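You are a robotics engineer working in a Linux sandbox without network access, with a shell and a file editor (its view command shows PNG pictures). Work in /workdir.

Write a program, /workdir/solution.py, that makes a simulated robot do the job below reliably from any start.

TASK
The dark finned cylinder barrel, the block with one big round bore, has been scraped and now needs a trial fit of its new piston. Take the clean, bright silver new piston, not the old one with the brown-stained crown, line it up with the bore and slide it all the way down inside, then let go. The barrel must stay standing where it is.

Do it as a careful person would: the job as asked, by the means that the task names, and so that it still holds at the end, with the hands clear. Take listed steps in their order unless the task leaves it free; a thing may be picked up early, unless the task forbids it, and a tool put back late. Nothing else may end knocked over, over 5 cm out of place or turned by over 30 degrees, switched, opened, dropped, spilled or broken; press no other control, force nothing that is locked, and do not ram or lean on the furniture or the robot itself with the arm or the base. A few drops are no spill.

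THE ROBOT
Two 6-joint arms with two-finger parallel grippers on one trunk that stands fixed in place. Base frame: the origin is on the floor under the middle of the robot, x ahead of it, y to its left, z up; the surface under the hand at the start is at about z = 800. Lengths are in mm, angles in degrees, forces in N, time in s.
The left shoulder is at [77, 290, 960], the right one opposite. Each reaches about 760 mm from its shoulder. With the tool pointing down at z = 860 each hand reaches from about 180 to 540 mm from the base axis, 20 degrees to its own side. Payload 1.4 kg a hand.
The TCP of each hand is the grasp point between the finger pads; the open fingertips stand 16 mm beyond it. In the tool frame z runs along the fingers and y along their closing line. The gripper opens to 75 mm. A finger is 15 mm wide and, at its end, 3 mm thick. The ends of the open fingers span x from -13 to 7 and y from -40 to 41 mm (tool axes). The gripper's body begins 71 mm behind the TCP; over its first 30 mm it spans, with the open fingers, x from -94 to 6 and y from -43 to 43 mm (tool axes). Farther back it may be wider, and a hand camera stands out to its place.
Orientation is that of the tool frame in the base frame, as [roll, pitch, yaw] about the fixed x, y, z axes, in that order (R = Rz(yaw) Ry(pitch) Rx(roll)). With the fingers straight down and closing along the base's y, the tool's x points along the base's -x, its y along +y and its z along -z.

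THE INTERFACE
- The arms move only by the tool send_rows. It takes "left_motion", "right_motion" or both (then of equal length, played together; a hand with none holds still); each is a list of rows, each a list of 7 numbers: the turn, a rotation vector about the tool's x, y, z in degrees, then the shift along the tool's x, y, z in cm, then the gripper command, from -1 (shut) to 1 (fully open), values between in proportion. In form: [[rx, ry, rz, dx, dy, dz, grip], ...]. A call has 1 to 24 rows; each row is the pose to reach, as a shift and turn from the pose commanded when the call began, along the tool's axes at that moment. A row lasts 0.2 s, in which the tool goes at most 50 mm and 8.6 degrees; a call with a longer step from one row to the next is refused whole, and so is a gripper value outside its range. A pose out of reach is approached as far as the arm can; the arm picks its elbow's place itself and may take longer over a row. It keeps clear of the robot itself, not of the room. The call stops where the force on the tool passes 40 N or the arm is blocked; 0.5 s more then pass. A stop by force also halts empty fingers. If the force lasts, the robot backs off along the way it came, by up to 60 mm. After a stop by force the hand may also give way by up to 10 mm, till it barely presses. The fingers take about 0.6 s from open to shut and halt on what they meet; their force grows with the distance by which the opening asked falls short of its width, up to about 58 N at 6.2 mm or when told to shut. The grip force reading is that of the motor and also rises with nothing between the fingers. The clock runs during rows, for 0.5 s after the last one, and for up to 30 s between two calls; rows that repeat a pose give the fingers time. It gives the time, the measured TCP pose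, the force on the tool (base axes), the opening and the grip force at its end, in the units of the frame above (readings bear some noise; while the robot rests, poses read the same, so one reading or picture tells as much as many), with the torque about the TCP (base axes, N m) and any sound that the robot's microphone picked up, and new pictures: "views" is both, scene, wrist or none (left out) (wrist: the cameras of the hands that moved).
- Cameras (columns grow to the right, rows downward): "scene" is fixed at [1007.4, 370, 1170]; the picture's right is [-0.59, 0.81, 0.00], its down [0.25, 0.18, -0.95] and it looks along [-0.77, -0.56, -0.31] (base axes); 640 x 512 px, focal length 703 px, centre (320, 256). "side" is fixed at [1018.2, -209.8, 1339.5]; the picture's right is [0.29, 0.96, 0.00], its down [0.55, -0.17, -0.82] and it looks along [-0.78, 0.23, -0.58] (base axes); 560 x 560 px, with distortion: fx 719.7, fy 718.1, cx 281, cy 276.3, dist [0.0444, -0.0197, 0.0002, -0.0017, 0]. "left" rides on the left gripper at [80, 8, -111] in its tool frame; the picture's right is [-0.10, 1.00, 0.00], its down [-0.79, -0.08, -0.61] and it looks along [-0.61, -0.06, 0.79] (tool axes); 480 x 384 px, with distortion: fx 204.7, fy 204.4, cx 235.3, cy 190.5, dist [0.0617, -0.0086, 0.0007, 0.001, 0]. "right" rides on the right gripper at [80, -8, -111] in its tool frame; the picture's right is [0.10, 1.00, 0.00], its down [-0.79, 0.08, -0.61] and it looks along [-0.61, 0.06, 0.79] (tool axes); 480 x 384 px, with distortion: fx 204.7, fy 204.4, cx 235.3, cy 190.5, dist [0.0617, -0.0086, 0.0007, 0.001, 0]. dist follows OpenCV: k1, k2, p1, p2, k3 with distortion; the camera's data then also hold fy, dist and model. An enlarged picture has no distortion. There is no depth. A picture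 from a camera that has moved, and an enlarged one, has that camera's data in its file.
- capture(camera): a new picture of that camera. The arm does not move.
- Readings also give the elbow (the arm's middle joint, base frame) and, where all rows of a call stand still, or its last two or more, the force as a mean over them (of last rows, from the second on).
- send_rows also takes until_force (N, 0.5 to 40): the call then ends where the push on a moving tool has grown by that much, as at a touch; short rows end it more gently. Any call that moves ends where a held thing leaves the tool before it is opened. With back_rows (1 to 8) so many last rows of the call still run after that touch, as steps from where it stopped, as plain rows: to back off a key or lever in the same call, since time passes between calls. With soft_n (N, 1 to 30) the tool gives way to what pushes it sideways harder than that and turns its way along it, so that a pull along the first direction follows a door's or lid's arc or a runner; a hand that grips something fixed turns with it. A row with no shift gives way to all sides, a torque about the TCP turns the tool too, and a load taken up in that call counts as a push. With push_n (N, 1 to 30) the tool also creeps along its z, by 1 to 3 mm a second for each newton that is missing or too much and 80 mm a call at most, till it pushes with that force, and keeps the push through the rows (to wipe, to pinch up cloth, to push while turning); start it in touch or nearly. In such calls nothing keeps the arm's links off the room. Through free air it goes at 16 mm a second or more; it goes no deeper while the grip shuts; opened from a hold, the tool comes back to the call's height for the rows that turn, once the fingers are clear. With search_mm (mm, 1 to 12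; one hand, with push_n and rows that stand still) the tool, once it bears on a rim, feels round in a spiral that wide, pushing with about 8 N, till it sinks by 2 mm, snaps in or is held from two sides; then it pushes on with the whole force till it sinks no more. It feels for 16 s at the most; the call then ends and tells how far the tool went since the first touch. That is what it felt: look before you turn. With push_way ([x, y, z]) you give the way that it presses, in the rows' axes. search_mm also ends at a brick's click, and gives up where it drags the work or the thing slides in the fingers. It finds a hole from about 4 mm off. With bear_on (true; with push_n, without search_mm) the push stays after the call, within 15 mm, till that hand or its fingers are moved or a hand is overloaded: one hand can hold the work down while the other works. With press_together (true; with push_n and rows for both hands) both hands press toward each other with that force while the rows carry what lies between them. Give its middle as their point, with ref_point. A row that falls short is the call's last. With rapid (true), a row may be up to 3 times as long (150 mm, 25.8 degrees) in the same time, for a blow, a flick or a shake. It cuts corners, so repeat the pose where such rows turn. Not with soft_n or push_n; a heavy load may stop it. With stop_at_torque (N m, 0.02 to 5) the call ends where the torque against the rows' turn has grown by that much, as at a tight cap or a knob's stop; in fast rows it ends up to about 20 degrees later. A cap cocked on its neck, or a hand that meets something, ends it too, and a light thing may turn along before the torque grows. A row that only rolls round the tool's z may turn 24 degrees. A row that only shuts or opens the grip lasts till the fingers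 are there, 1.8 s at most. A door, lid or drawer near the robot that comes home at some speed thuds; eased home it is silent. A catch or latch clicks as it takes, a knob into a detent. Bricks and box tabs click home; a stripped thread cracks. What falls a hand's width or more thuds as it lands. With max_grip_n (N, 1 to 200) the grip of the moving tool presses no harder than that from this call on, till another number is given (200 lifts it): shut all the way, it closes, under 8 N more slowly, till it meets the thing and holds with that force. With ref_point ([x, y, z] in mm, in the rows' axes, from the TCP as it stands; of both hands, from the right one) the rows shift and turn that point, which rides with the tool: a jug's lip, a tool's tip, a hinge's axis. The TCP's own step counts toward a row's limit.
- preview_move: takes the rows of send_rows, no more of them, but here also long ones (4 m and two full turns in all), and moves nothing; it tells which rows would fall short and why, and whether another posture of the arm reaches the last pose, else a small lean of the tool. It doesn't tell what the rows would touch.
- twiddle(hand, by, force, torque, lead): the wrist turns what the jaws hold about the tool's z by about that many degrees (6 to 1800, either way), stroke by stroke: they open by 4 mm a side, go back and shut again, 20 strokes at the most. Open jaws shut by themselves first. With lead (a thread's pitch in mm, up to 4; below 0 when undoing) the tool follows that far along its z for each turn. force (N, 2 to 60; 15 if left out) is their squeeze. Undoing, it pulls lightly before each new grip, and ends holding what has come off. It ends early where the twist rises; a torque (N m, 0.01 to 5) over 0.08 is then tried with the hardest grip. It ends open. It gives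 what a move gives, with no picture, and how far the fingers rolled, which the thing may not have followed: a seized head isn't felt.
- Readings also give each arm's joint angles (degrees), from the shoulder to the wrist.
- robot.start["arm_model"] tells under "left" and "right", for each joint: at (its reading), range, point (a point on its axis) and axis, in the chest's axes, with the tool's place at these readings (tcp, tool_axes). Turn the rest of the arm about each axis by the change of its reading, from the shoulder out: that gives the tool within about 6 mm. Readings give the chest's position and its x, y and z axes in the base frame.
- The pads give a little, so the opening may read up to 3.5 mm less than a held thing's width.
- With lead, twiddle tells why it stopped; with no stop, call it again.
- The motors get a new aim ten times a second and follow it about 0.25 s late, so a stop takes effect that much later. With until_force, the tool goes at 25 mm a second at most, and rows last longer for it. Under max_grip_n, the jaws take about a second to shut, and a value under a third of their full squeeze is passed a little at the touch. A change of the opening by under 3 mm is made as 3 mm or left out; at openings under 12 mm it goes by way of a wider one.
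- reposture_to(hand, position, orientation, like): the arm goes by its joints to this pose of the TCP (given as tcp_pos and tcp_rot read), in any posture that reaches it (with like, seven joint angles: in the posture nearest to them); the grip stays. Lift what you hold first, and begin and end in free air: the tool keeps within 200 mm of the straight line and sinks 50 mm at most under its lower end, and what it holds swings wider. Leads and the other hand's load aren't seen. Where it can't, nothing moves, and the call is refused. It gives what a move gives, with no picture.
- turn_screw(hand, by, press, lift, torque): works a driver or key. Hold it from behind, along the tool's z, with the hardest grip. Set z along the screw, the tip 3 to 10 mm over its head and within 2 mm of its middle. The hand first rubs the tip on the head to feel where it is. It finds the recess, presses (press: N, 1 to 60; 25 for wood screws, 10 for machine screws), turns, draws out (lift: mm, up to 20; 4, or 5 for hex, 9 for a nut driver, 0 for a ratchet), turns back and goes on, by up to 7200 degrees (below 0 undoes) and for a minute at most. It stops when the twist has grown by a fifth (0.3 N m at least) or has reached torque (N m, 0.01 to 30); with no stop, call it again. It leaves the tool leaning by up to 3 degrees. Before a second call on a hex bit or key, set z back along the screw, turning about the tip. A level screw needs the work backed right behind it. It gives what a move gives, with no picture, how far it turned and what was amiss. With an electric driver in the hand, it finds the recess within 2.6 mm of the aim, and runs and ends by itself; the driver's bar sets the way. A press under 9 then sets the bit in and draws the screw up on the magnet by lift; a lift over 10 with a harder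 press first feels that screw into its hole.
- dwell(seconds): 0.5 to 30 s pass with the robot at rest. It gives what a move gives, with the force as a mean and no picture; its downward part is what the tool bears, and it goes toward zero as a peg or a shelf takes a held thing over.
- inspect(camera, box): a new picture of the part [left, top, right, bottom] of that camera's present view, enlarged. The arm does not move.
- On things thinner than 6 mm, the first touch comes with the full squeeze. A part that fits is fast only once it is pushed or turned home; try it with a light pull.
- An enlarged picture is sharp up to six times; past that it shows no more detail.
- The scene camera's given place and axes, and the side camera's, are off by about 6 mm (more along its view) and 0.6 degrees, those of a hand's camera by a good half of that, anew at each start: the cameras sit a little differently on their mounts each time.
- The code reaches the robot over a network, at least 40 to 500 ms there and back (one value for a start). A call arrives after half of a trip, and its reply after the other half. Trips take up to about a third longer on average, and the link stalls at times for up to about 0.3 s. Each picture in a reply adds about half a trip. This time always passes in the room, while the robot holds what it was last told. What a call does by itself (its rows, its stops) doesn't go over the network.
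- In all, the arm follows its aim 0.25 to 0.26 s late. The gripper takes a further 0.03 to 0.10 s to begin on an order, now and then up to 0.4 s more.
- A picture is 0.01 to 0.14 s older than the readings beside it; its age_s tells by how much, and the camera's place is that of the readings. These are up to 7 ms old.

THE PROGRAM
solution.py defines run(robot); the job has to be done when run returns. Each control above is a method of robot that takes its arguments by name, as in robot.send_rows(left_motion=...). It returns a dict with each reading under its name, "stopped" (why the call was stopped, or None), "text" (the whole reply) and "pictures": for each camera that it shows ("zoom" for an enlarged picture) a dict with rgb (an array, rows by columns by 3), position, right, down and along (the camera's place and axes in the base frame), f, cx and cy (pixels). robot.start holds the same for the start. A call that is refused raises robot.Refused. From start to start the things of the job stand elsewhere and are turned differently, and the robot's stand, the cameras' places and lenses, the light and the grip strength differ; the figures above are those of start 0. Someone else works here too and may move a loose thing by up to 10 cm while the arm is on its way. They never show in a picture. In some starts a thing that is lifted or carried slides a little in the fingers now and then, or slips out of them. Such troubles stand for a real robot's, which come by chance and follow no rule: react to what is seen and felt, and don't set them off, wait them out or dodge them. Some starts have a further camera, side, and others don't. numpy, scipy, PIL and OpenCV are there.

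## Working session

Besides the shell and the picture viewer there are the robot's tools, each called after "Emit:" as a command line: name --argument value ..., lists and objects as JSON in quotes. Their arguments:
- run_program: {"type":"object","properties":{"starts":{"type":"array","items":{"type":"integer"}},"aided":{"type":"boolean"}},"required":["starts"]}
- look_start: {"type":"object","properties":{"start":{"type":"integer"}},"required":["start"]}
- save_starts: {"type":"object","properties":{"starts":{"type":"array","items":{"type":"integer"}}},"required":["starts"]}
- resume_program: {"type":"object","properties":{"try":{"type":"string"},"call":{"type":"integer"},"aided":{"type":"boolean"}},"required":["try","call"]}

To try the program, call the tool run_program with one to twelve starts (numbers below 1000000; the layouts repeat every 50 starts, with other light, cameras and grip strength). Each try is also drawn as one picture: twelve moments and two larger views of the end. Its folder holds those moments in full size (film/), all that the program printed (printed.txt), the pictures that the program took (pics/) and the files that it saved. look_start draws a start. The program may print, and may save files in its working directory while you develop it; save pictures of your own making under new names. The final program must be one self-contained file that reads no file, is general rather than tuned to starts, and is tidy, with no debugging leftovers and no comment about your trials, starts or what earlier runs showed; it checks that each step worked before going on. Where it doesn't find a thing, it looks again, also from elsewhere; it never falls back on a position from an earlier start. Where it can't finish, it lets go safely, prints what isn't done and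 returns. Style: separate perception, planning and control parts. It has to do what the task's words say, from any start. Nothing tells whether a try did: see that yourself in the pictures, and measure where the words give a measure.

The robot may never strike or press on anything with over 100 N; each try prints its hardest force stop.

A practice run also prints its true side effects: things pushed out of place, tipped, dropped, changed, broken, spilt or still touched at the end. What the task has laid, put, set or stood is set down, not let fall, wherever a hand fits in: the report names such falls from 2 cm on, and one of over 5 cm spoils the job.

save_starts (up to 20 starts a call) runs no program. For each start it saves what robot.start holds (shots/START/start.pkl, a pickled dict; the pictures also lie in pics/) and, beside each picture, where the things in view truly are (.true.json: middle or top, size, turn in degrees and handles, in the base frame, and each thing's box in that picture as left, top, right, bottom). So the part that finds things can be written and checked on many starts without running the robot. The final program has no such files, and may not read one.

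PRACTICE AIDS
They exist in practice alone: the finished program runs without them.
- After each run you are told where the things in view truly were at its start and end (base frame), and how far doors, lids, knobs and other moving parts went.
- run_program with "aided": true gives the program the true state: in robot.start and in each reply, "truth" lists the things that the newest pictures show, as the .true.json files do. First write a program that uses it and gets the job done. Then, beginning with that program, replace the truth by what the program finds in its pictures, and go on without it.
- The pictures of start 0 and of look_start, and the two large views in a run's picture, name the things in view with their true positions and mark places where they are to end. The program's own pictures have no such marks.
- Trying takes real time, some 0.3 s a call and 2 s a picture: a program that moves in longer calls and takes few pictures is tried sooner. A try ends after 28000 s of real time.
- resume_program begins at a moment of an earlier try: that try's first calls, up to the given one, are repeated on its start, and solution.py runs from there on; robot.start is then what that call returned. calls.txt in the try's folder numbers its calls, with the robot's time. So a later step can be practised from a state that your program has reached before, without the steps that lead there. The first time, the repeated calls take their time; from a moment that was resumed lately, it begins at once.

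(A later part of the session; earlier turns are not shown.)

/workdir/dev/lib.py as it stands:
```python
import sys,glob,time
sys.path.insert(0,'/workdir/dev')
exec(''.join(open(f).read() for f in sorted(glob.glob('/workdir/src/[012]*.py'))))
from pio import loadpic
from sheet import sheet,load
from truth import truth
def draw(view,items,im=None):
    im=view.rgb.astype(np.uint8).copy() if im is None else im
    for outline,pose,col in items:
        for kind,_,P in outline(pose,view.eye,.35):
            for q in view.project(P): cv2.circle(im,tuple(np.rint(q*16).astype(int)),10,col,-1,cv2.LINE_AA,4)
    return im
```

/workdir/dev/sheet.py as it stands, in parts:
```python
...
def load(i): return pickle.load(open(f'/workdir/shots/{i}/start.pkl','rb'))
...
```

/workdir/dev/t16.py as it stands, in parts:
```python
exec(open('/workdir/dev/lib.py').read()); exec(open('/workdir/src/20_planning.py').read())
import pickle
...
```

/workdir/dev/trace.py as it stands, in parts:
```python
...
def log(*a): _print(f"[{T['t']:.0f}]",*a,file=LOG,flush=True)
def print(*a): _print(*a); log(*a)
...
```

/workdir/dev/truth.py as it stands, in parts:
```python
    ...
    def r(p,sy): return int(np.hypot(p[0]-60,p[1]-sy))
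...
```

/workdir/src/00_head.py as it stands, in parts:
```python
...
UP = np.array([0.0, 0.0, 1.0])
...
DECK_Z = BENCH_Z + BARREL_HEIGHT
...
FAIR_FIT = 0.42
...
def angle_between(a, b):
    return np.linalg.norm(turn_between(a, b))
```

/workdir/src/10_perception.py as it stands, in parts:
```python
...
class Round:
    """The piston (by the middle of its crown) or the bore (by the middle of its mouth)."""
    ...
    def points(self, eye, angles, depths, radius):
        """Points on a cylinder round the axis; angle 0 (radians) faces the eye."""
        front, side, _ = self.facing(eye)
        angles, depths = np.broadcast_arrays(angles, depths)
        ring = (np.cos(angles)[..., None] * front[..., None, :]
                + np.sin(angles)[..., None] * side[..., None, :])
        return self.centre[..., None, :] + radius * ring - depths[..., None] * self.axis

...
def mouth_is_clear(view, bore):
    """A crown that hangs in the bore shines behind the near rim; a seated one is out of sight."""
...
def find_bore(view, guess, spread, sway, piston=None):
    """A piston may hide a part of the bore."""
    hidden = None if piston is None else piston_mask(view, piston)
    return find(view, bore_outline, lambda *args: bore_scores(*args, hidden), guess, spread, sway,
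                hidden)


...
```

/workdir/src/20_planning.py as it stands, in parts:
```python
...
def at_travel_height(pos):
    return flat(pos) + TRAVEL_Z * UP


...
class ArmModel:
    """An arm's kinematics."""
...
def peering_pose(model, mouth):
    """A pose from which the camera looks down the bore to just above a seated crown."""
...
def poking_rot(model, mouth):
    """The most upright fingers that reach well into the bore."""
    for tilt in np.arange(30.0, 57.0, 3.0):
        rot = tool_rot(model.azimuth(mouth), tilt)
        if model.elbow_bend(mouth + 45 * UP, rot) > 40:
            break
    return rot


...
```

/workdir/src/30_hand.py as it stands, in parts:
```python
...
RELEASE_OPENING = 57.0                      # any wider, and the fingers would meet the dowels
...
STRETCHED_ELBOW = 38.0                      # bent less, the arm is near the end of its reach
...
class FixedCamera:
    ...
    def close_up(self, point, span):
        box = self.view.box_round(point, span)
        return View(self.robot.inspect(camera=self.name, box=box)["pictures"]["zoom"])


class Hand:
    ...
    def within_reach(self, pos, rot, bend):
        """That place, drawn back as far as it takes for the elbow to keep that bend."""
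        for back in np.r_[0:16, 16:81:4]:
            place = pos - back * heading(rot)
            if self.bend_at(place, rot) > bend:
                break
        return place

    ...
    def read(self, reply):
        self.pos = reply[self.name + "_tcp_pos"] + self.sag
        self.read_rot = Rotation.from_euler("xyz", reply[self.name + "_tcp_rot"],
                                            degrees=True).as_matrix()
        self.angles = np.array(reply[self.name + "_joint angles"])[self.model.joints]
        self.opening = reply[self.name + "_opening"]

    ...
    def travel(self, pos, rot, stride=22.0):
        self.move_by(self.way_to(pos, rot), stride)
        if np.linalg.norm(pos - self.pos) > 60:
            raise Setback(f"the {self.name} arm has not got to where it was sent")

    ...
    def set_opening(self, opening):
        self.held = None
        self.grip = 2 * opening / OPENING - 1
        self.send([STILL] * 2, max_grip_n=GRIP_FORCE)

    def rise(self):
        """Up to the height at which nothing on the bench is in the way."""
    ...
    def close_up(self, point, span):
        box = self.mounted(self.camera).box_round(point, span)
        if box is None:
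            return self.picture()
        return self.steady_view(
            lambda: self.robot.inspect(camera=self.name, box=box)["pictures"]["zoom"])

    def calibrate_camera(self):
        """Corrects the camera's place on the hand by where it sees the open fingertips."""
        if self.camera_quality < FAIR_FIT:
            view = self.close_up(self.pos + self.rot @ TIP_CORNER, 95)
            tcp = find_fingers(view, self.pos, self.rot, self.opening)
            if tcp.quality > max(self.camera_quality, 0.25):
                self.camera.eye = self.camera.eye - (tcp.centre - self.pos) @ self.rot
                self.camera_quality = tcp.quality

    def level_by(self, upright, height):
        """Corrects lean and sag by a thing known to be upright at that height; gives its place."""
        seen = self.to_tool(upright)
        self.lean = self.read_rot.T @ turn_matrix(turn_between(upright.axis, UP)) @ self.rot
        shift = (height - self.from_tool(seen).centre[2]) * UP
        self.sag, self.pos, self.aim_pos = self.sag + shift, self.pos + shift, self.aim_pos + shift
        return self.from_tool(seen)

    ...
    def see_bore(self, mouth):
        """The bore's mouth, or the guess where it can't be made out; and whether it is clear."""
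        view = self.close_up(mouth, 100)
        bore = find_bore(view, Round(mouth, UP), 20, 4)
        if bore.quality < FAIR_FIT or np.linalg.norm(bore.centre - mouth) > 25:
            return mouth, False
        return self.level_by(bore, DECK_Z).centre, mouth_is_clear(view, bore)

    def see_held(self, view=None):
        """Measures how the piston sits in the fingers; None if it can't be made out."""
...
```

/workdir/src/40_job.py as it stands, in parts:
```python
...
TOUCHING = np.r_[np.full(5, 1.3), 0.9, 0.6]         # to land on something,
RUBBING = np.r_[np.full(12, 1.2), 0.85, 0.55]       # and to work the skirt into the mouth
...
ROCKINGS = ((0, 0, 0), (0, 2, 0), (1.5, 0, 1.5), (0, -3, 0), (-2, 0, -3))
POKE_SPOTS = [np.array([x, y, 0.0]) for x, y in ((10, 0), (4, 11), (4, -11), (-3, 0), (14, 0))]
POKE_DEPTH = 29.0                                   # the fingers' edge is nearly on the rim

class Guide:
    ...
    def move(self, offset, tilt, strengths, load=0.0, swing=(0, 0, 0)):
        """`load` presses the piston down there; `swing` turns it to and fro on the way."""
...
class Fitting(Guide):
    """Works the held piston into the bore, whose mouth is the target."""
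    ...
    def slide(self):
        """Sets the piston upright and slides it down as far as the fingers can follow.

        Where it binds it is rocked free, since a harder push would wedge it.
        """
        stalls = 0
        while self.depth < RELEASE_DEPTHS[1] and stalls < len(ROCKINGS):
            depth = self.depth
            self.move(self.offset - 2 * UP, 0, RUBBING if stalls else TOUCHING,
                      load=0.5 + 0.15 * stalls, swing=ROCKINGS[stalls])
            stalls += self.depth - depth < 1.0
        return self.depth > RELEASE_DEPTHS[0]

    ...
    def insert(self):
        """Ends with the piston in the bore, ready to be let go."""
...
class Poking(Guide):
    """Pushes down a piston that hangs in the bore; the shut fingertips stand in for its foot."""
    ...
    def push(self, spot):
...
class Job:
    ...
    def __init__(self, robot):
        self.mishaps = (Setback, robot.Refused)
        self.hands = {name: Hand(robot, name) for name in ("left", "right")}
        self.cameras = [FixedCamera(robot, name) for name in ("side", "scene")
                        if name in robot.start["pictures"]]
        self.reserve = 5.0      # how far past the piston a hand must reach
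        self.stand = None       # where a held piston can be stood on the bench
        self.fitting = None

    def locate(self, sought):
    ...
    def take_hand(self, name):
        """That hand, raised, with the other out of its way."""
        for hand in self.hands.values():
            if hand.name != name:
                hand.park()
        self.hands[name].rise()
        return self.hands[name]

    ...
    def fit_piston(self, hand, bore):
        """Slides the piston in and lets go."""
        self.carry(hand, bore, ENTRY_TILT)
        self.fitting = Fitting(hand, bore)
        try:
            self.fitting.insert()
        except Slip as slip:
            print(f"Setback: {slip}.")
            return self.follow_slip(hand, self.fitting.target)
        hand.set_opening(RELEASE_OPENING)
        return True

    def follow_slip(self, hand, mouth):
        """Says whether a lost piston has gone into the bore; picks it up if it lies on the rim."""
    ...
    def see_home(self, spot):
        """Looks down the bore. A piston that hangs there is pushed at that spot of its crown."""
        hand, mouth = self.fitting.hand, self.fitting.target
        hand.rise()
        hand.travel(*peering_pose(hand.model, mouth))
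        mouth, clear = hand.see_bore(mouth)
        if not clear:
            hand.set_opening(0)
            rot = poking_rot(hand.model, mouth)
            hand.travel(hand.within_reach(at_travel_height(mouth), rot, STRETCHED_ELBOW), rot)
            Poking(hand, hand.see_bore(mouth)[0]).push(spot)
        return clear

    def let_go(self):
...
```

View /workdir/dev/s.png

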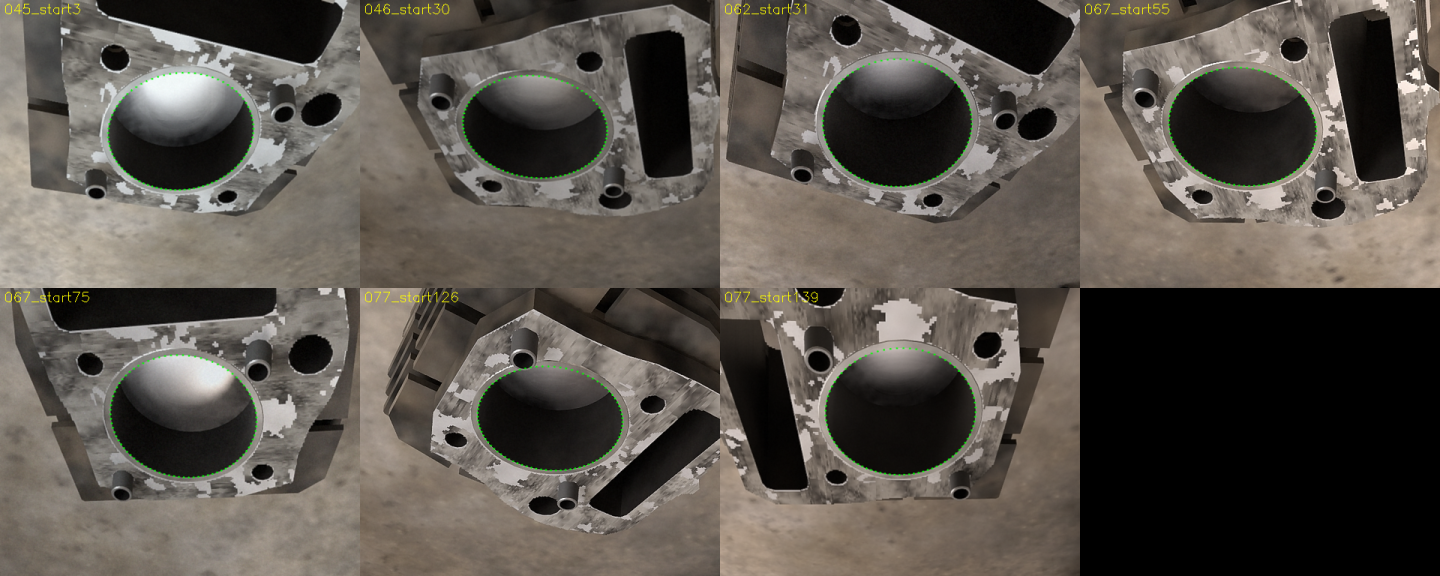

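```bash
cd /workdir && for r in 077_start139 062_start31 067_start55 046_start30; do echo == $r; grep "MOVE\|opening\|mouth" runs/$r/log.txt | sed -n '/opening 57/,$p' | cut -c1-120; done
```

```text
== 077_start139
[87] opening 57.0 -> 57.0 at [491.7  211.3  910.13]
[92] mouth clear False [85.67 11.67] 115.0
[95] opening 0 -> 0.0 at [482.   214.7  994.38]
[97] mouth clear False [193.33  16.  ] 129.0
[103] MOVE to [10.  0. 36.] t0.0 F0.0 w0 -> [ 9.8 -0.1 38.9] [-0.2 -0. ] bend 86
[107] MOVE to [10.   0.  30.9] t0.0 F0.3 w0 -> [ 9.1 -0.1 28.3] [0.3 0.1] bend 88
[111] MOVE to [10.   0.  20.3] t0.0 F0.3 w0 -> [10.6  0.2 18.1] [-0.1  0.1] bend 90
[115] MOVE to [10.   0.  10.1] t0.0 F0.3 w0 -> [9.1 0.3 7.3] [0.2 0.1] bend 92
[118] MOVE to [10.   0.  -0.7] t0.0 F0.3 w0 -> [ 9.4 -0.3 -2.3] [0.2 0.1] bend 93
[122] MOVE to [ 10.    0.  -10.3] t0.0 F0.3 w0 -> [  8.4  -0.5 -12.7] [0.2 0.1] bend 95
[126] MOVE to [ 10.    0.  -20.7] t0.0 F0.3 w0 -> [  9.7   0.5 -22.9] [-0.1  0.1] bend 96
[130] MOVE to [ 10.    0.  -30.9] t0.0 F0.3 w0 -> [ 11.    0.7 -30.1] [-0.5  0.1] bend 97
[134] MOVE to [10.  0. 30.] t0.0 F0.0 w0 -> [10.6  0.6 25.8] [0.1 0.1] bend 88
[138] mouth clear False [105.    12.33] 117.666664
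[139] opening 0 -> 0.0 at [482.6  214.9  995.64]
[141] mouth clear False [192.67  16.33] 131.33333
[147] MOVE to [ 4. 11. 36.] t0.0 F0.0 w0 -> [ 3.9 10.8 38.3] [-0.2 -0.1] bend 91
[151] MOVE to [ 4.  11.  30.3] t0.0 F0.3 w0 -> [ 2.3 11.7 28. ] [0.4 0. ] bend 92
[155] MOVE to [ 4. 11. 20.] t0.0 F0.3 w0 -> [ 2.4 11.7 17.5] [0.5 0.2] bend 94
[159] MOVE to [ 4.  11.   9.5] t0.0 F0.3 w0 -> [ 1.4 12.   6.5] [0.7 0.1] bend 95
[163] MOVE to [ 4.  11.  -1.5] t0.0 F0.3 w0 -> [ 2.6 11.3 -4.8] [0.5 0.1] bend 97
[166] MOVE to [  4.   11.  -12.8] t0.0 F0.3 w0 -> [  3.2  11.7 -14.2] [0.4 0.2] bend 98
[170] MOVE to [  4.   11.  -22.2] t0.0 F0.3 w0 -> [  2.8  12.1 -25.4] [0.5 0.1] bend 100
[174] MOVE to [  4.   11.  -33.4] t0.0 F0.3 w0 -> [  6.2  10.8 -32.2] [-0.3  0.2] bend 101
[178] MOVE to [ 4. 11. 30.] t0.0 F0.0 w0 -> [ 2.1 11.6 25.6] [0.4 0.1] bend 92
[182] mouth clear True [13.33 10.  ] 122.666664
[187] opening 75.0 -> 75.0 at [ 250.2   419.8  1011.28]
== 062_start31
[311] opening 57.0 -> 57.2 at [544.3  187.6  909.65]
[317] mouth clear False [91.67 13.33] 113.0
[320] opening 0 -> 0.0 at [539.4  190.7  999.46]
[323] mouth clear False [163.33  12.33] 117.333336
[330] MOVE to [10.  0. 36.] t0.0 F0.0 w0 -> [10.3  0.  34.7] [0. 0.] bend 68
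[334] MOVE to [10.   0.  26.7] t0.0 F0.3 w0 -> [ 8.7 -0.1 23.7] [0.3 0. ] bend 70
[338] MOVE to [10.   0.  15.7] t0.0 F0.3 w0 -> [ 9.2  0.5 12.8] [0.3 0. ] bend 72
[342] MOVE to [10.   0.   4.8] t0.0 F0.3 w0 -> [ 9.8 -0.3  4.3] [0.1 0. ] bend 74
[347] MOVE to [10.   0.  -3.7] t0.0 F0.3 w0 -> [ 8.1  0.3 -5.6] [0.4 0. ] bend 76
[351] MOVE to [ 10.    0.  -13.6] t0.0 F0.3 w0 -> [  8.8  -0.3 -15.1] [ 0.3 -0.2] bend 77
[355] MOVE to [ 10.    0.  -23.1] t0.0 F0.3 w0 -> [  8.6   0.2 -25.4] [ 0.2 -0.1] bend 79
[359] MOVE to [ 10.    0.  -33.4] t0.0 F0.3 w0 -> [  8.4  -0.6 -35.3] [0.2 0. ] bend 80
[363] MOVE to [10.  0. 30.] t0.0 F0.0 w0 -> [ 8.9 -0.1 27.3] [0.2 0.1] bend 70
[367] mouth clear True [9.   8.67] 110.333336
[374] opening 75.0 -> 75.0 at [ 248.7   420.2  1014.36]
== 067_start55
[85] opening 57.0 -> 56.7 at [524.8   93.8  911.28]
[89] mouth clear False [64.33 28.33] 136.33333
[92] opening 0 -> 0.0 at [ 458.4    39.6  1065.09]
[95] mouth clear False [81.   30.67] 140.33333
[101] MOVE to [10.  0. 36.] t0.0 F0.0 w0 -> [ 9.  -0.6 39.2] [-0.2  0.1] bend 38
[105] MOVE to [10.   0.  31.2] t0.0 F0.3 w0 -> [10.2 -0.3 31.6] [ 0.  -0.1] bend 39
[109] MOVE to [10.   0.  23.6] t0.0 F0.3 w0 -> [ 8.5 -0.7 21.3] [ 0.5 -0. ] bend 42
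[113] MOVE to [10.   0.  13.3] t0.0 F0.3 w0 -> [ 8.4  0.2 10.3] [0.4 0. ] bend 46
[116] MOVE to [10.   0.   2.3] t0.0 F0.3 w0 -> [ 8.7  0.  -0.5] [0.2 0. ] bend 49
[120] MOVE to [10.   0.  -8.5] t0.0 F0.3 w0 -> [ 7.8 -0.  -9.9] [ 0.3 -0. ] bend 51
[124] MOVE to [ 10.    0.  -17.9] t0.0 F0.3 w0 -> [  6.3   0.6 -23.8] [ 0.5 -0.1] bend 54
[128] MOVE to [ 10.    0.  -31.8] t0.0 F0.3 w0 -> [ 11.6   1.4 -29.6] [-0.8 -0.1] bend 55
[132] MOVE to [10.  0. 30.] t0.0 F0.0 w0 -> [10.4 -0.6 30. ] [-0.3 -0. ] bend 40
[136] mouth clear True [18.33 27.67] 139.33333
[142] opening 75.0 -> 74.8 at [ 245.5  -420.2  1025.56]
== 046_start30
[104] opening 57.0 -> 57.4 at [625.  -37.1 943. ]
[107] mouth clear False [112.    19.33] 99.333336
[111] opening 0 -> 0.0 at [ 542.2  -74.7 1076.6]
[114] mouth clear True [16.67 24.33] 100.0
[120] MOVE to [10.  0. 36.] t0.0 F0.0 w0 -> [10.  -0.1 32.7] [ 0.4 -0. ] bend 71
[122] MOVE to [10.   0.  26.7] t0.0 F0.0 w0 -> [11.4  0.9 28.7] [-0.4  0. ] bend 72
[125] MOVE to [10.   0.  22.7] t0.0 F0.0 w0 -> [11.3  0.7 27.1] [-0.5 -0.2] bend 73
[129] MOVE to [10.   0.  21.1] t0.0 F0.6 w2 -> [ 7.2  0.2 15.6] [ 0.9 -0. ] bend 74
[132] MOVE to [10.   0.   9.6] t0.0 F0.6 w2 -> [7.2 0.8 3.9] [ 0.8 -0.1] bend 76
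[136] MOVE to [10.   0.  -2.1] t0.0 F0.6 w2 -> [ 8.2  0.5 -5.7] [0.7 0. ] bend 76
[140] MOVE to [ 10.    0.  -11.7] t0.0 F0.6 w2 -> [  8.9   0.9 -15.5] [ 0.6 -0.2] bend 78
[144] MOVE to [ 10.    0.  -21.5] t0.0 F0.6 w2 -> [ 11.    0.2 -18.3] [-0.6 -0. ] bend 79
[148] MOVE to [ 10.    0.  -24.3] t0.0 F0.6 w2 -> [ 11.7   1.6 -18.7] [-0.8 -0.1] bend 79
[152] MOVE to [ 10.    0.  -24.7] t0.0 F1.2 w4 -> [ 13.1   0.1 -18.5] [-1.3 -0.1] bend 79
[155] MOVE to [ 10.    0.  -24.5] t0.0 F1.8 w6 -> [ 13.6   2.9 -19.2] [-1.3 -0.2] bend 79
[159] MOVE to [10.  0. 30.] t0.0 F0.0 w0 -> [10.7  1.  28.7] [-0.2 -0.1] bend 72
[162] mouth clear False [109.33  19.67] 98.0
[164] opening 0 -> 0.0 at [ 542.2  -73.2 1069.4]
[167] mouth clear True [13.67 23.33] 101.0
[173] MOVE to [10.  0. 36.] t0.0 F0.0 w0 -> [ 9.3 -0.  32.4] [ 0.4 -0.1] bend 70
[176] MOVE to [10.   0.  26.4] t0.0 F0.0 w0 -> [11.8 -0.5 29.7] [-0.3 -0.2] bend 71
[178] MOVE to [10.   0.  23.7] t0.0 F0.0 w0 -> [10.9 -0.9 25.5] [ 0.  -0.2] bend 72
[180] MOVE to [10.   0.  19.5] t0.0 F0.0 w0 -> [10.6 -0.4 20. ] [ 0.1 -0.2] bend 72
[183] MOVE to [10.  0. 14.] t0.0 F0.0 w0 -> [12.  -0.1 18. ] [-0.4 -0.3] bend 73
[185] MOVE to [10.  0. 12.] t0.0 F0.0 w0 -> [11.7 -0.5 16.6] [-0.5 -0.3] bend 73
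[189] MOVE to [10.   0.  10.6] t0.0 F0.6 w2 -> [9.  1.2 6.5] [ 0.7 -0.1] bend 74
[193] MOVE to [10.   0.   0.5] t0.0 F0.6 w2 -> [ 8.7  0.7 -4.5] [1.  0.1] bend 75
[197] MOVE to [ 10.    0.  -10.5] t0.0 F0.6 w2 -> [  8.3  -0.2 -14.1] [ 0.8 -0.1] bend 77
[200] MOVE to [ 10.    0.  -20.1] t0.0 F0.6 w2 -> [ 12.    0.4 -18. ] [-0.3 -0.2] bend 77
[204] MOVE to [ 10.   0. -24.] t0.0 F0.6 w2 -> [ 14.3   0.3 -18. ] [-1.2 -0.2] bend 78
[208] MOVE to [ 10.   0. -24.] t0.0 F1.2 w4 -> [ 12.1   0.8 -19. ] [-0.5 -0.4] bend 78
[212] MOVE to [ 10.   0. -25.] t0.0 F1.8 w6 -> [ 14.3   0.2 -19. ] [-1.2 -0. ] bend 78
[216] MOVE to [10.  0. 30.] t0.0 F0.0 w0 -> [10.9 -0.3 29.3] [ 0.1 -0.1] bend 71
[218] mouth clear False [122.    21.67] 107.666664
[220] opening 0 -> 0.0 at [ 542.7  -74.3 1071.6]
[223] mouth clear True [18.33 27.  ] 106.666664
[229] MOVE to [10.  0. 36.] t0.0 F0.0 w0 -> [ 9.9 -0.8 36.2] [0.2 0. ] bend 71
[232] MOVE to [10.   0.  30.2] t0.0 F0.0 w0 -> [11.  -0.8 33.4] [-0.3 -0.1] bend 72
[234] MOVE to [10.   0.  27.4] t0.0 F0.0 w0 -> [12.   0.7 29.4] [-0.2  0. ] bend 72
[237] MOVE to [10.   0.  23.4] t0.0 F0.0 w0 -> [11.1 -0.4 24.7] [-0.1  0.1] bend 73
[239] MOVE to [10.   0.  18.7] t0.0 F0.0 w0 -> [11.3  0.2 21.8] [-0.3  0.1] bend 74
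[242] MOVE to [10.   0.  15.8] t0.0 F0.0 w0 -> [12.  -0.9 19.8] [-0.3  0.1] bend 74
[244] MOVE to [10.   0.  13.8] t0.0 F0.0 w0 -> [13.7  0.3 18.6] [-0.7  0.1] bend 74
[248] MOVE to [10.   0.  12.6] t0.0 F0.6 w2 -> [9.2 0.4 7.5] [ 0.9 -0. ] bend 75
[252] MOVE to [10.   0.   1.5] t0.0 F0.6 w2 -> [ 7.8  0.9 -2.9] [0.9 0.2] bend 76
[255] MOVE to [10.   0.  -8.9] t0.0 F0.6 w2 -> [  9.1   0.8 -14.5] [ 0.6 -0.1] bend 78
[259] MOVE to [ 10.    0.  -20.5] t0.0 F0.6 w2 -> [  9.8   0.8 -22.9] [0.2 0.2] bend 79
[263] MOVE to [ 10.    0.  -28.9] t0.0 F0.6 w2 -> [ 12.4   0.3 -23.9] [-0.7  0.3] bend 79
[267] MOVE to [ 10.    0.  -29.9] t0.0 F1.2 w4 -> [ 12.6   0.8 -24.5] [-0.9  0.1] bend 80
[271] MOVE to [ 10.    0.  -30.5] t0.0 F1.8 w6 -> [ 14.    1.2 -25.5] [-1.1 -0. ] bend 79
[274] MOVE to [10.  0. 30.] t0.0 F0.0 w0 -> [11.1  1.4 28. ] [0.  0.1] bend 72
[277] mouth clear True [11.33 19.67] 107.666664
[284] opening 75.0 -> 74.8 at [ 251.3 -421.8 1011.6]
```

```bash
cd /workdir && python3 - <<'EOF'
def edit(p,*pairs):
    s=open(p).read()
    for a,b in pairs:
        assert s.count(a)==1,(s.count(a),a)
        s=s.replace(a,b)
    open(p,'w').write(s)
edit('src/40_job.py',
("((10, 0), (4, 11), (4, -11), (-3, 0), (14, 0))]\nPOKE_DEPTH = 29.0                                   # the fingers' edge is nearly on the rim",
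 "((13, 0), (8, 10), (8, -10), (0, 0), (16, 0))]\nPOKE_DEPTH = 37.0                                   # the fingers reach no deeper"),
("self.move(self.offset - 2 * UP, 0, RUBBING if stalls else TOUCHING,","self.move(-(depth + 2) * UP, 0, RUBBING if stalls else TOUCHING,"),
("""        self.fitting = None
""","""        self.mouth = None       # where the bore was last seen from close by
"""),
("""        self.fitting = Fitting(hand, bore)
        try:
            self.fitting.insert()
        except Slip as slip:
            print(f"Setback: {slip}.")
            return self.follow_slip(hand, self.fitting.target)
        hand.set_opening(RELEASE_OPENING)
""","""        fitting = Fitting(hand, bore)
        try:
            fitting.insert()
        except Slip as slip:
            print(f"Setback: {slip}.")
            return self.follow_slip(hand, fitting.target)
        finally:
            self.mouth = fitting.target
        hand.set_opening(RELEASE_OPENING)
"""),
("""        hand, mouth = self.fitting.hand, self.fitting.target
        hand.rise()
        hand.travel(*peering_pose(hand.model, mouth))
        mouth, clear = hand.see_bore(mouth)
        if not clear:
            hand.set_opening(0)
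            rot = poking_rot(hand.model, mouth)
            hand.travel(hand.within_reach(at_travel_height(mouth), rot, STRETCHED_ELBOW), rot)
            Poking(hand, hand.see_bore(mouth)[0]).push(spot)
        return clear
""","""        hand = self.take_hand("left" if self.mouth[1] > 0 else "right")
        hand.travel(*peering_pose(hand.model, self.mouth))
        hand.calibrate_camera()
        self.mouth, clear = hand.see_bore(self.mouth)
        if not clear:
            hand.set_opening(0)
            rot = poking_rot(hand.model, self.mouth)
            hand.travel(hand.within_reach(at_travel_height(self.mouth), rot, STRETCHED_ELBOW), rot)
            Poking(hand, hand.see_bore(self.mouth)[0]).push(spot)
        return clear
"""))
edit('src/30_hand.py',
("        if self.camera_quality < FAIR_FIT:","        if self.camera_quality < FAIR_FIT and self.grip == 1:"),
('''        """The bore's mouth, or the guess where it can't be made out; and whether it is clear."""
        view = self.close_up(mouth, 100)
        bore = find_bore(view, Round(mouth, UP), 20, 4)
        if bore.quality < FAIR_FIT or np.linalg.norm(bore.centre - mouth) > 25:
            return mouth, False
        return self.level_by(bore, DECK_Z).centre, mouth_is_clear(view, bore)
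''','''        """The bore's mouth, or the guess where it can't be made out; and whether it is clear."""
        for spread in (20, 45):
            view = self.close_up(mouth, 60 + 2 * spread)
            bore = find_bore(view, Round(mouth, UP), spread, 5)
            if bore.quality > FAIR_FIT and np.linalg.norm(bore.centre - mouth) < spread + 5:
                return self.level_by(bore, DECK_Z).centre, mouth_is_clear(view, bore)
        return mouth, False
'''))
edit('src/20_planning.py',("np.arange(30.0, 57.0, 3.0)","np.arange(36.0, 57.0, 2.0)"),("mouth + 45 * UP, rot) > 40","mouth + 45 * UP, rot) > 35"))
EOF
cat > dev/t27.py <<'EOF'
exec(open('/workdir/dev/lib.py').read())
import pickle,json
s=pickle.load(open('/workdir/shots/5/start.pkl','rb'))
M={n:ArmModel(s,n) for n in('left','right')}
out=[]
for k in range(50):
    b=None
    for f in glob.glob(f'/workdir/shots/{k}/pics/*.true.json'):
        for x in json.load(open(f))['things']:
            if x['name']=='cylinder bore': b=np.array(x['top'])
    if b is None: continue
    b[2]=888; m=M['left' if b[1]>0 else 'right']; rot=poking_rot(m,b); p,r=peering_pose(m,b)
    out.append((round(np.hypot(*(b-m.points[0])[:2])),k,b[:2],round(angle_between(rot[:,2],-UP)),round(82-angle_between(r[:,2],-UP)),p.round()))
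for o in sorted(out,key=lambda o:o[0])[:5]+sorted(out,key=lambda o:o[0])[-12:]: print(o)
print(len(out))
EOF
python3 dev/t27.py; awk 'length>100' src/*.py
```

```text
(439, 38, array([464., 128.]), 36, 43, array([451., 134., 988.]))
(440, 39, array([491., 210.]), 36, 43, array([477., 213., 988.]))
(443, 35, array([482., 164.]), 36, 43, array([468., 168., 988.]))
(456, 41, array([503., 190.]), 36, 43, array([489., 193., 988.]))
(462, 25, array([490., 131.]), 36, 43, array([477., 136., 988.]))
(555, 28, array([557.,  53.]), 36, 43, array([544.,  59., 988.]))
(560, 33, array([608., 184.]), 36, 43, array([594., 187., 988.]))
(563, 13, array([539.,   5.]), 36, 43, array([527.,  12., 988.]))
(576, 8, array([564.,  21.]), 36, 43, array([552.,  28., 988.]))
(585, 1, array([626., 151.]), 36, 43, array([612., 155., 988.]))
(585, 17, array([589.,  51.]), 36, 43, array([576.,  57., 988.]))
(590, 18, array([626., 132.]), 36, 43, array([612., 136., 988.]))
(602, 27, array([610.,  55.]), 38, 43, array([ 557.,   79., 1029.]))
(627, 48, array([626.,  30.]), 44, 41, array([ 542.,   70., 1054.]))
(631, 4, array([648.,  72.]), 44, 41, array([ 561.,  106., 1054.]))
(633, 46, array([676., 156.]), 46, 41, array([ 585.,  177., 1054.]))
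(634, 30, array([637., -37.]), 46, 41, array([ 552.,  -76., 1054.]))
31
```

```bash
cd /workdir && cat > dev/m37.py <<'EOF'
# force three pokes
_mc=mouth_is_clear; N=[0]
def mouth_is_clear(view,bore):
    r=_mc(view,bore); N[0]+=1
    return r and N[0]>6
EOF
cat src/*.py dev/trace.py dev/m37.py > solution.py
```

```text
(no output)
```

Emit:
run_program --starts '[146,180,148,104,127,188,176,113]'

```text
start 146: the program ran to its end; ended at 294 s after 105 calls; force stops 0; side effects: none; picture: runs/078_start146/film.png
truly, at the start (base frame, mm): new piston middle [587.0, 7.0, 820.0], turned 137.0 degrees; dowel pin middle [670.0, 121.0, 888.0], turned -141.0 degrees; dowel pin middle [682.0, 191.0, 888.0], turned -141.0 degrees; cylinder barrel middle [681.0, 147.0, 844.0], turned -141.0 degrees
truly, at the end (base frame, mm): new piston middle [676.0, 156.0, 820.0], turned 147.0 degrees; cylinder bore top [676.0, 156.0, 800.0], turned -112.0 degrees
Done: the new piston is down in the bore, and the hands are clear.

start 180: the program ran to its end; ended at 269 s after 103 calls; force stops 0; side effects: none; picture: runs/078_start180/film.png
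truly, at the start (base frame, mm): new piston middle [557.0, -222.0, 820.0], turned 160.0 degrees; cylinder bore top [637.0, -37.0, 800.0], turned 69.0 degrees; dowel pin middle [632.0, -72.0, 888.0], turned 39.0 degrees; dowel pin middle [642.0, -2.0, 888.0], turned 39.0 degrees; cylinder barrel middle [632.0, -28.0, 844.0], turned 39.0 degrees
truly, at the end (base frame, mm): new piston middle [637.0, -37.0, 820.0], turned 174.0 degrees; cylinder bore top [637.0, -37.0, 800.0], turned 69.0 degrees
Done: the new piston is down in the bore, and the hands are clear.

start 148: the program ran to its end; ended at 299 s after 115 calls; force stops 0; side effects: none; picture: runs/078_start148/film.png
truly, at the start (base frame, mm): new piston middle [569.0, -91.0, 820.0], turned 80.0 degrees; cylinder bore top [626.0, 30.0, 800.0], turned -29.0 degrees; dowel pin middle [592.0, 40.0, 888.0], turned -59.0 degrees; cylinder barrel middle [635.0, 33.0, 844.0], turned -59.0 degrees; dowel pin middle [660.0, 19.0, 888.0], turned -59.0 degrees
truly, at the end (base frame, mm): new piston middle [626.0, 30.0, 820.0], turned 68.0 degrees; cylinder bore top [626.0, 30.0, 800.0], turned -29.0 degrees
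Done: the new piston is down in the bore, and the hands are clear.

start 104: the program ran to its end; ended at 437 s after 173 calls; force stops 0; side effects: none; picture: runs/078_start104/film.png
truly, at the start (base frame, mm): new piston middle [640.0, -231.0, 820.0], turned 12.0 degrees; cylinder bore top [648.0, 72.0, 800.0], turned 90.0 degrees; dowel pin middle [641.0, 107.0, 888.0], turned 60.0 degrees; dowel pin middle [655.0, 37.0, 888.0], turned 60.0 degrees; cylinder barrel middle [641.0, 78.0, 844.0], turned 60.0 degrees
truly, at the end (base frame, mm): new piston middle [647.0, 72.0, 820.0], turned 49.0 degrees; cylinder bore top [647.0, 72.0, 800.0], turned 89.0 degrees
Setback: the piston is not where it was seen.
Setback: the piston has slipped out of the fingers.
Done: the new piston is down in the bore, and the hands are clear.

start 127: the program ran to its end; ended at 235 s after 97 calls; force stops 0; side effects: none; picture: runs/078_start127/film.png
truly, at the start (base frame, mm): new piston middle [500.0, -109.0, 820.0], turned 3.0 degrees; cylinder bore top [610.0, 55.0, 800.0], turned -87.0 degrees; dowel pin middle [601.0, 89.0, 888.0], turned -117.0 degrees; cylinder barrel middle [618.0, 49.0, 844.0], turned -117.0 degrees; dowel pin middle [619.0, 20.0, 888.0], turned -117.0 degrees
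truly, at the end (base frame, mm): new piston middle [610.0, 55.0, 820.0], turned 22.0 degrees; cylinder bore top [610.0, 55.0, 800.0], turned -87.0 degrees
Done: the new piston is down in the bore, and the hands are clear.

start 188: the program ran to its end; ended at 291 s after 140 calls; force stops 0; side effects: none; picture: runs/078_start188/film.png
truly, at the start (base frame, mm): new piston middle [639.0, -96.0, 820.0], turned -165.0 degrees; cylinder bore top [464.0, 128.0, 800.0], turned 59.0 degrees; dowel pin middle [452.0, 94.0, 888.0], turned 29.0 degrees; dowel pin middle [476.0, 162.0, 888.0], turned 29.0 degrees; cylinder barrel middle [461.0, 137.0, 844.0], turned 29.0 degrees
truly, at the end (base frame, mm): new piston middle [464.0, 128.0, 820.0], turned -137.0 degrees; cylinder bore top [464.0, 128.0, 800.0], turned 58.0 degrees; dowel pin middle [476.0, 161.0, 888.0], turned 28.0 degrees; cylinder barrel middle [461.0, 137.0, 844.0], turned 28.0 degrees; dowel pin middle [452.0, 94.0, 888.0], turned 28.0 degrees
Done: the new piston is down in the bore, and the hands are clear.

start 176: the program ran to its end; ended at 312 s after 131 calls; force stops 0; side effects: none; picture: runs/078_start176/film.png
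truly, at the start (base frame, mm): new piston middle [684.0, -51.0, 820.0], turned -45.0 degrees; cylinder bore top [630.0, 56.0, 800.0], turned 35.0 degrees; dowel pin middle [606.0, 29.0, 888.0], turned 5.0 degrees; cylinder barrel middle [631.0, 66.0, 844.0], turned 5.0 degrees; dowel pin middle [654.0, 82.0, 888.0], turned 5.0 degrees
truly, at the end (base frame, mm): new piston middle [630.0, 55.0, 820.0], turned -44.0 degrees; cylinder bore top [630.0, 55.0, 800.0], turned 37.0 degrees
Done: the new piston is down in the bore, and the hands are clear.

start 113: the program ran to its end; ended at 281 s after 109 calls; force stops 0; side effects: none; picture: runs/078_start113/film.png
truly, at the start (base frame, mm): new piston middle [475.0, -213.0, 820.0], turned -75.0 degrees; cylinder bore top [539.0, 5.0, 800.0], turned -50.0 degrees; dowel pin middle [511.0, 27.0, 888.0], turned -80.0 degrees; cylinder barrel middle [549.0, 5.0, 844.0], turned -80.0 degrees; dowel pin middle [567.0, -17.0, 888.0], turned -80.0 degrees
truly, at the end (base frame, mm): new piston middle [539.0, 5.0, 820.0], turned -55.0 degrees; cylinder bore top [539.0, 5.0, 800.0], turned -50.0 degrees
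Done: the new piston is down in the bore, and the hands are clear.
```

```bash
cd /workdir && cat > dev/t28.py <<'EOF'
import glob,re,sys,numpy as np
for f in sorted(glob.glob(f'runs/{sys.argv[1]}*/log.txt')):
    L=open(f).read()
    if 'opening 57' not in L: print(f,'no release'); continue
    pre,post=L.split('opening 57',1)
    pk=[]
    for part in post.split('opening 0 ->')[1:]:
        o=[np.array(m.split(),float) for m in re.findall(r'MOVE to .*? -> \[(.*?)\]',part)]
        if o: pk.append(min(o,key=lambda v:v[2]).tolist())
    sl=[]
    for t,w,z in re.findall(r'MOVE to \[.*?\] t([\d.]+) F[\d.]+ w(-?\d+) -> \[(.*?)\]',pre)[::-1]:
        if float(t)!=0: break
        sl.append(z.split()[2]+('*' if w!='0' else ''))
    print(f.split('/')[1],' '.join(sl[::-1]),'| clear',''.join(m[0] for m in re.findall(r'mouth clear (\w)',post)),pk,'moved',re.findall(r'bore#.*moved \[(.*?)\]',post)[:1],'Done' in post)
EOF
python3 dev/t28.py 078
```

```text
078_start104 -6. -8. -10. -11.3 -12.2 -12.4* -13.* -21.5* | clear TTTTTTT [[15.4, -0.2, -33.3], [15.1, 3.8, -31.1], [14.4, -6.2, -27.7]] moved [' 0.   1.6 -0.8'] True
078_start113 -12. -15.4 | clear TTTTTTT [[12.7, -0.5, -40.5], [13.0, 5.5, -35.8], [12.1, -6.3, -35.9]] moved [' 4.  -8.6 -3.7'] True
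078_start127 -10.8 -15.2 | clear TTTTTTT [[14.7, 2.3, -23.4], [12.8, 9.0, -34.8], [15.5, -3.7, -36.7]] moved ['-1.8 -1.1  0.4'] True
078_start146 -7.4 -9.9 -12.6 -13.4 -13.6* -15.5* | clear FFTTTTT [[16.0, -0.4, -33.9], [15.2, 4.9, -28.2], [15.1, -6.8, -29.0]] moved [' 0.4 -0.6 -2. '] True
078_start148 -10.2 -11.3 -13.7 -15.8 | clear TTTTTTT [[16.1, -3.2, -37.4], [13.0, 4.8, -32.0], [13.5, -5.5, -32.9]] moved [' 2.9  4.6 -2.4'] True
078_start176 -13.1 -15. | clear TTTTTTT [[16.4, 0.5, -37.0], [15.1, 5.2, -33.2], [13.5, -4.0, -33.4]] moved ['  4.6 -11.1   6.6'] True
078_start180 -7.8 -10.6 -12.9 -13.9 -14.9* | clear TTTTTTT [[12.5, 1.8, -38.0], [13.6, 6.5, -36.3], [12.7, -2.1, -34.5]] moved [' 3.5 -0.9 -5.7'] True
078_start188 -10.4 -12. -13.5 -13.9 -14.* -15.6* | clear TTTTTTT [[13.0, 0.2, -42.9], [14.7, 5.1, -37.2], [13.6, -8.2, -37.6]] moved ['-2.1  0.9  6.1'] True
```

```bash
cd /workdir && cat src/*.py dev/trace.py > solution.py
```

```text
(no output)
```

Emit:
run_program --starts '[200,201,202,203,204,205,206,207,208,209,210,211]'

```text
start 200: the program ran to its end; ended at 171 s after 81 calls; force stops 0; side effects: none; picture: runs/079_start200/film.png
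truly, at the start (base frame, mm): new piston middle [606.0, -123.0, 820.0], turned 175.0 degrees; dowel pin middle [505.0, 16.0, 888.0], turned 174.0 degrees; cylinder barrel middle [531.0, 28.0, 844.0], turned 174.0 degrees; dowel pin middle [563.0, 58.0, 888.0], turned 174.0 degrees
truly, at the end (base frame, mm): new piston middle [534.0, 37.0, 820.0], turned -170.0 degrees; large spanner middle [600.0, 525.0, 804.0], turned 144.0 degrees; engine bracket middle [605.0, 548.0, 802.0], turned 144.0 degrees; pressure plate middle [634.0, 445.0, 812.0], turned -90.0 degrees; medium spanner middle [592.0, 597.0, 803.0], turned 136.0 degrees
Done: the new piston is down in the bore, and the hands are clear.

start 201: the program ran to its end; ended at 113 s after 55 calls; force stops 0; side effects: none; picture: runs/079_start201/film.png
truly, at the start (base frame, mm): new piston middle [494.0, -30.0, 820.0], turned -72.0 degrees; dowel pin middle [616.0, 117.0, 888.0], turned -149.0 degrees; dowel pin middle [636.0, 185.0, 888.0], turned -149.0 degrees; cylinder barrel middle [629.0, 142.0, 844.0], turned -149.0 degrees
truly, at the end (base frame, mm): new piston middle [626.0, 151.0, 820.0], turned -51.0 degrees; cylinder bore top [626.0, 151.0, 800.0], turned -119.0 degrees
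Done: the new piston is down in the bore, and the hands are clear.

start 202: the program ran to its end; ended at 147 s after 70 calls; force stops 0; side effects: none; picture: runs/079_start202/film.png
truly, at the start (base frame, mm): new piston middle [427.0, 57.0, 820.0], turned -120.0 degrees; cylinder bore top [509.0, 188.0, 800.0], turned -127.0 degrees; dowel pin middle [494.0, 156.0, 888.0], turned -157.0 degrees; dowel pin middle [524.0, 220.0, 888.0], turned -157.0 degrees; cylinder barrel middle [511.0, 178.0, 844.0], turned -157.0 degrees; air filter box middle [684.0, 388.0, 843.0], turned -90.0 degrees
truly, at the end (base frame, mm): new piston middle [509.0, 188.0, 820.0], turned -83.0 degrees; cylinder bore top [509.0, 188.0, 800.0], turned -127.0 degrees; dowel pin middle [524.0, 220.0, 888.0], turned -157.0 degrees; dowel pin middle [494.0, 156.0, 888.0], turned -157.0 degrees; cylinder barrel middle [511.0, 178.0, 844.0], turned -157.0 degrees; large spanner middle [600.0, 575.0, 804.0], turned 144.0 degrees; engine bracket middle [605.0, 598.0, 802.0], turned 144.0 degrees
Setback: the piston is not where it was seen.
Setback: the piston has slipped out of the fingers.
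Done: the new piston is down in the bore, and the hands are clear.

start 203: the program ran to its end; ended at 215 s after 90 calls; force stops 0; side effects: none; picture: runs/079_start203/film.png
truly, at the start (base frame, mm): new piston middle [467.0, -11.0, 820.0], turned 73.0 degrees; cylinder bore top [494.0, 133.0, 800.0], turned 77.0 degrees; dowel pin middle [495.0, 169.0, 888.0], turned 47.0 degrees; dowel pin middle [493.0, 97.0, 888.0], turned 47.0 degrees; cylinder barrel middle [488.0, 141.0, 844.0], turned 47.0 degrees
truly, at the end (base frame, mm): new piston middle [494.0, 133.0, 820.0], turned 82.0 degrees; cylinder bore top [494.0, 133.0, 800.0], turned 77.0 degrees; dowel pin middle [495.0, 169.0, 888.0], turned 47.0 degrees; cylinder barrel middle [488.0, 141.0, 844.0], turned 47.0 degrees; dowel pin middle [493.0, 97.0, 888.0], turned 47.0 degrees
Done: the new piston is down in the bore, and the hands are clear.

start 204: the program ran to its end; ended at 185 s after 98 calls; force stops 0; side effects: none; picture: runs/079_start204/film.png
truly, at the start (base frame, mm): new piston middle [640.0, -231.0, 820.0], turned 12.0 degrees; cylinder bore top [648.0, 72.0, 800.0], turned 90.0 degrees; dowel pin middle [641.0, 107.0, 888.0], turned 60.0 degrees; cylinder barrel middle [641.0, 78.0, 844.0], turned 60.0 degrees; dowel pin middle [655.0, 37.0, 888.0], turned 60.0 degrees
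truly, at the end (base frame, mm): new piston middle [648.0, 72.0, 820.0], turned 60.0 degrees; cylinder bore top [648.0, 72.0, 800.0], turned 90.0 degrees
Setback: the piston is not where it was seen.
Done: the new piston is down in the bore, and the hands are clear.

start 205: the program ran to its end; ended at 127 s after 74 calls; force stops 0; side effects: none; picture: runs/079_start205/film.png
truly, at the start (base frame, mm): new piston middle [716.0, -42.0, 820.0], turned -90.0 degrees; cylinder bore top [528.0, 100.0, 800.0], turned 92.0 degrees; dowel pin middle [519.0, 135.0, 888.0], turned 62.0 degrees; dowel pin middle [537.0, 65.0, 888.0], turned 62.0 degrees; cylinder barrel middle [520.0, 106.0, 844.0], turned 62.0 degrees
truly, at the end (base frame, mm): new piston middle [528.0, 100.0, 820.0], turned -72.0 degrees; cylinder bore top [528.0, 100.0, 800.0], turned 91.0 degrees; dowel pin middle [520.0, 135.0, 888.0], turned 61.0 degrees; cylinder barrel middle [521.0, 106.0, 844.0], turned 61.0 degrees
Done: the new piston is down in the bore, and the hands are clear.

start 206: the program ran to its end; ended at 197 s after 87 calls; force stops 0; side effects: none; picture: runs/079_start206/film.png
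truly, at the start (base frame, mm): new piston middle [414.0, -158.0, 820.0], turned 162.0 degrees; cylinder bore top [454.0, 41.0, 800.0], turned -12.0 degrees; dowel pin middle [418.0, 41.0, 888.0], turned -42.0 degrees; cylinder barrel middle [462.0, 47.0, 844.0], turned -42.0 degrees; dowel pin middle [490.0, 41.0, 888.0], turned -42.0 degrees
truly, at the end (base frame, mm): new piston middle [454.0, 41.0, 820.0], turned 180.0 degrees; cylinder bore top [454.0, 41.0, 800.0], turned -12.0 degrees; large spanner middle [600.0, 475.0, 804.0], turned 144.0 degrees; engine bracket middle [605.0, 498.0, 802.0], turned 144.0 degrees; medium spanner middle [592.0, 547.0, 803.0], turned 136.0 degrees; dowel pin middle [418.0, 41.0, 888.0], turned -42.0 degrees; pressure plate middle [634.0, 395.0, 812.0], turned -90.0 degrees
Setback: the piston is not where it was seen.
Setback: the piston has slid too far down in the fingers.
Done: the new piston is down in the bore, and the hands are clear.

start 207: the program ran to its end; ended at 120 s after 54 calls; force stops 0; side effects: none; picture: runs/079_start207/film.png
truly, at the start (base frame, mm): new piston middle [436.0, -34.0, 820.0], turned -130.0 degrees; dowel pin middle [485.0, 149.0, 888.0], turned -57.0 degrees; cylinder barrel middle [529.0, 144.0, 844.0], turned -57.0 degrees; dowel pin middle [555.0, 131.0, 888.0], turned -57.0 degrees
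truly, at the end (base frame, mm): new piston middle [520.0, 140.0, 820.0], turned -108.0 degrees; dowel pin middle [485.0, 149.0, 888.0], turned -57.0 degrees; cylinder barrel middle [529.0, 144.0, 844.0], turned -57.0 degrees; dowel pin middle [554.0, 131.0, 888.0], turned -57.0 degrees
Done: the new piston is down in the bore, and the hands are clear.

start 208: the program ran to its end; ended at 94 s after 41 calls; force stops 0; side effects: none; picture: runs/079_start208/film.png
truly, at the start (base frame, mm): new piston middle [586.0, -103.0, 820.0], turned -176.0 degrees; cylinder bore top [564.0, 21.0, 800.0], turned -66.0 degrees; dowel pin middle [543.0, 50.0, 888.0], turned -96.0 degrees; cylinder barrel middle [573.0, 18.0, 844.0], turned -96.0 degrees; dowel pin middle [585.0, -8.0, 888.0], turned -96.0 degrees
truly, at the end (base frame, mm): new piston middle [564.0, 21.0, 820.0], turned -177.0 degrees; cylinder bore top [564.0, 21.0, 800.0], turned -66.0 degrees
Done: the new piston is down in the bore, and the hands are clear.

start 209: the program ran to its end; ended at 311 s after 160 calls; force stops 0; side effects: none; picture: runs/079_start209/film.png
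truly, at the start (base frame, mm): new piston middle [535.0, -186.0, 820.0], turned 133.0 degrees; cylinder bore top [560.0, 136.0, 800.0], turned 108.0 degrees; dowel pin middle [542.0, 167.0, 888.0], turned 78.0 degrees; cylinder barrel middle [551.0, 140.0, 844.0], turned 78.0 degrees; dowel pin middle [578.0, 105.0, 888.0], turned 78.0 degrees
truly, at the end (base frame, mm): new piston middle [560.0, 136.0, 820.0], turned 166.0 degrees; cylinder bore top [560.0, 136.0, 800.0], turned 108.0 degrees; dowel pin middle [542.0, 167.0, 888.0], turned 78.0 degrees; cylinder barrel middle [551.0, 140.0, 844.0], turned 78.0 degrees
Setback: the piston has slipped out of the fingers.
Setback: the piston has slipped out of the fingers.
Setback: the piston has slipped out of the fingers.
Setback: the piston has slipped out of the fingers.
Done: the new piston is down in the bore, and the hands are clear.

start 210: the program ran to its end; ended at 145 s after 72 calls; force stops 0; side effects: none; picture: runs/079_start210/film.png
truly, at the start (base frame, mm): new piston middle [506.0, -49.0, 820.0], turned 88.0 degrees; dowel pin middle [597.0, 4.0, 888.0], turned 7.0 degrees; cylinder barrel middle [621.0, 41.0, 844.0], turned 7.0 degrees; dowel pin middle [643.0, 58.0, 888.0], turned 7.0 degrees
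truly, at the end (base frame, mm): new piston middle [620.0, 31.0, 820.0], turned 91.0 degrees; cylinder bore top [620.0, 31.0, 800.0], turned 37.0 degrees
Setback: the piston is not where it was seen.
Done: the new piston is down in the bore, and the hands are clear.

start 211: the program ran to its end; ended at 87 s after 44 calls; force stops 0; side effects: none; picture: runs/079_start211/film.png
truly, at the start (base frame, mm): new piston middle [616.0, -231.0, 820.0], turned -141.0 degrees; cylinder bore top [503.0, 92.0, 800.0], turned -9.0 degrees; dowel pin middle [467.0, 90.0, 888.0], turned -39.0 degrees; cylinder barrel middle [511.0, 98.0, 844.0], turned -39.0 degrees; dowel pin middle [539.0, 94.0, 888.0], turned -39.0 degrees
truly, at the end (base frame, mm): new piston middle [503.0, 92.0, 820.0], turned -107.0 degrees; cylinder bore top [503.0, 92.0, 800.0], turned -9.0 degrees; dowel pin middle [467.0, 90.0, 888.0], turned -39.0 degrees; cylinder barrel middle [511.0, 98.0, 844.0], turned -39.0 degrees; dowel pin middle [539.0, 94.0, 888.0], turned -39.0 degrees
Done: the new piston is down in the bore, and the hands are clear.
```

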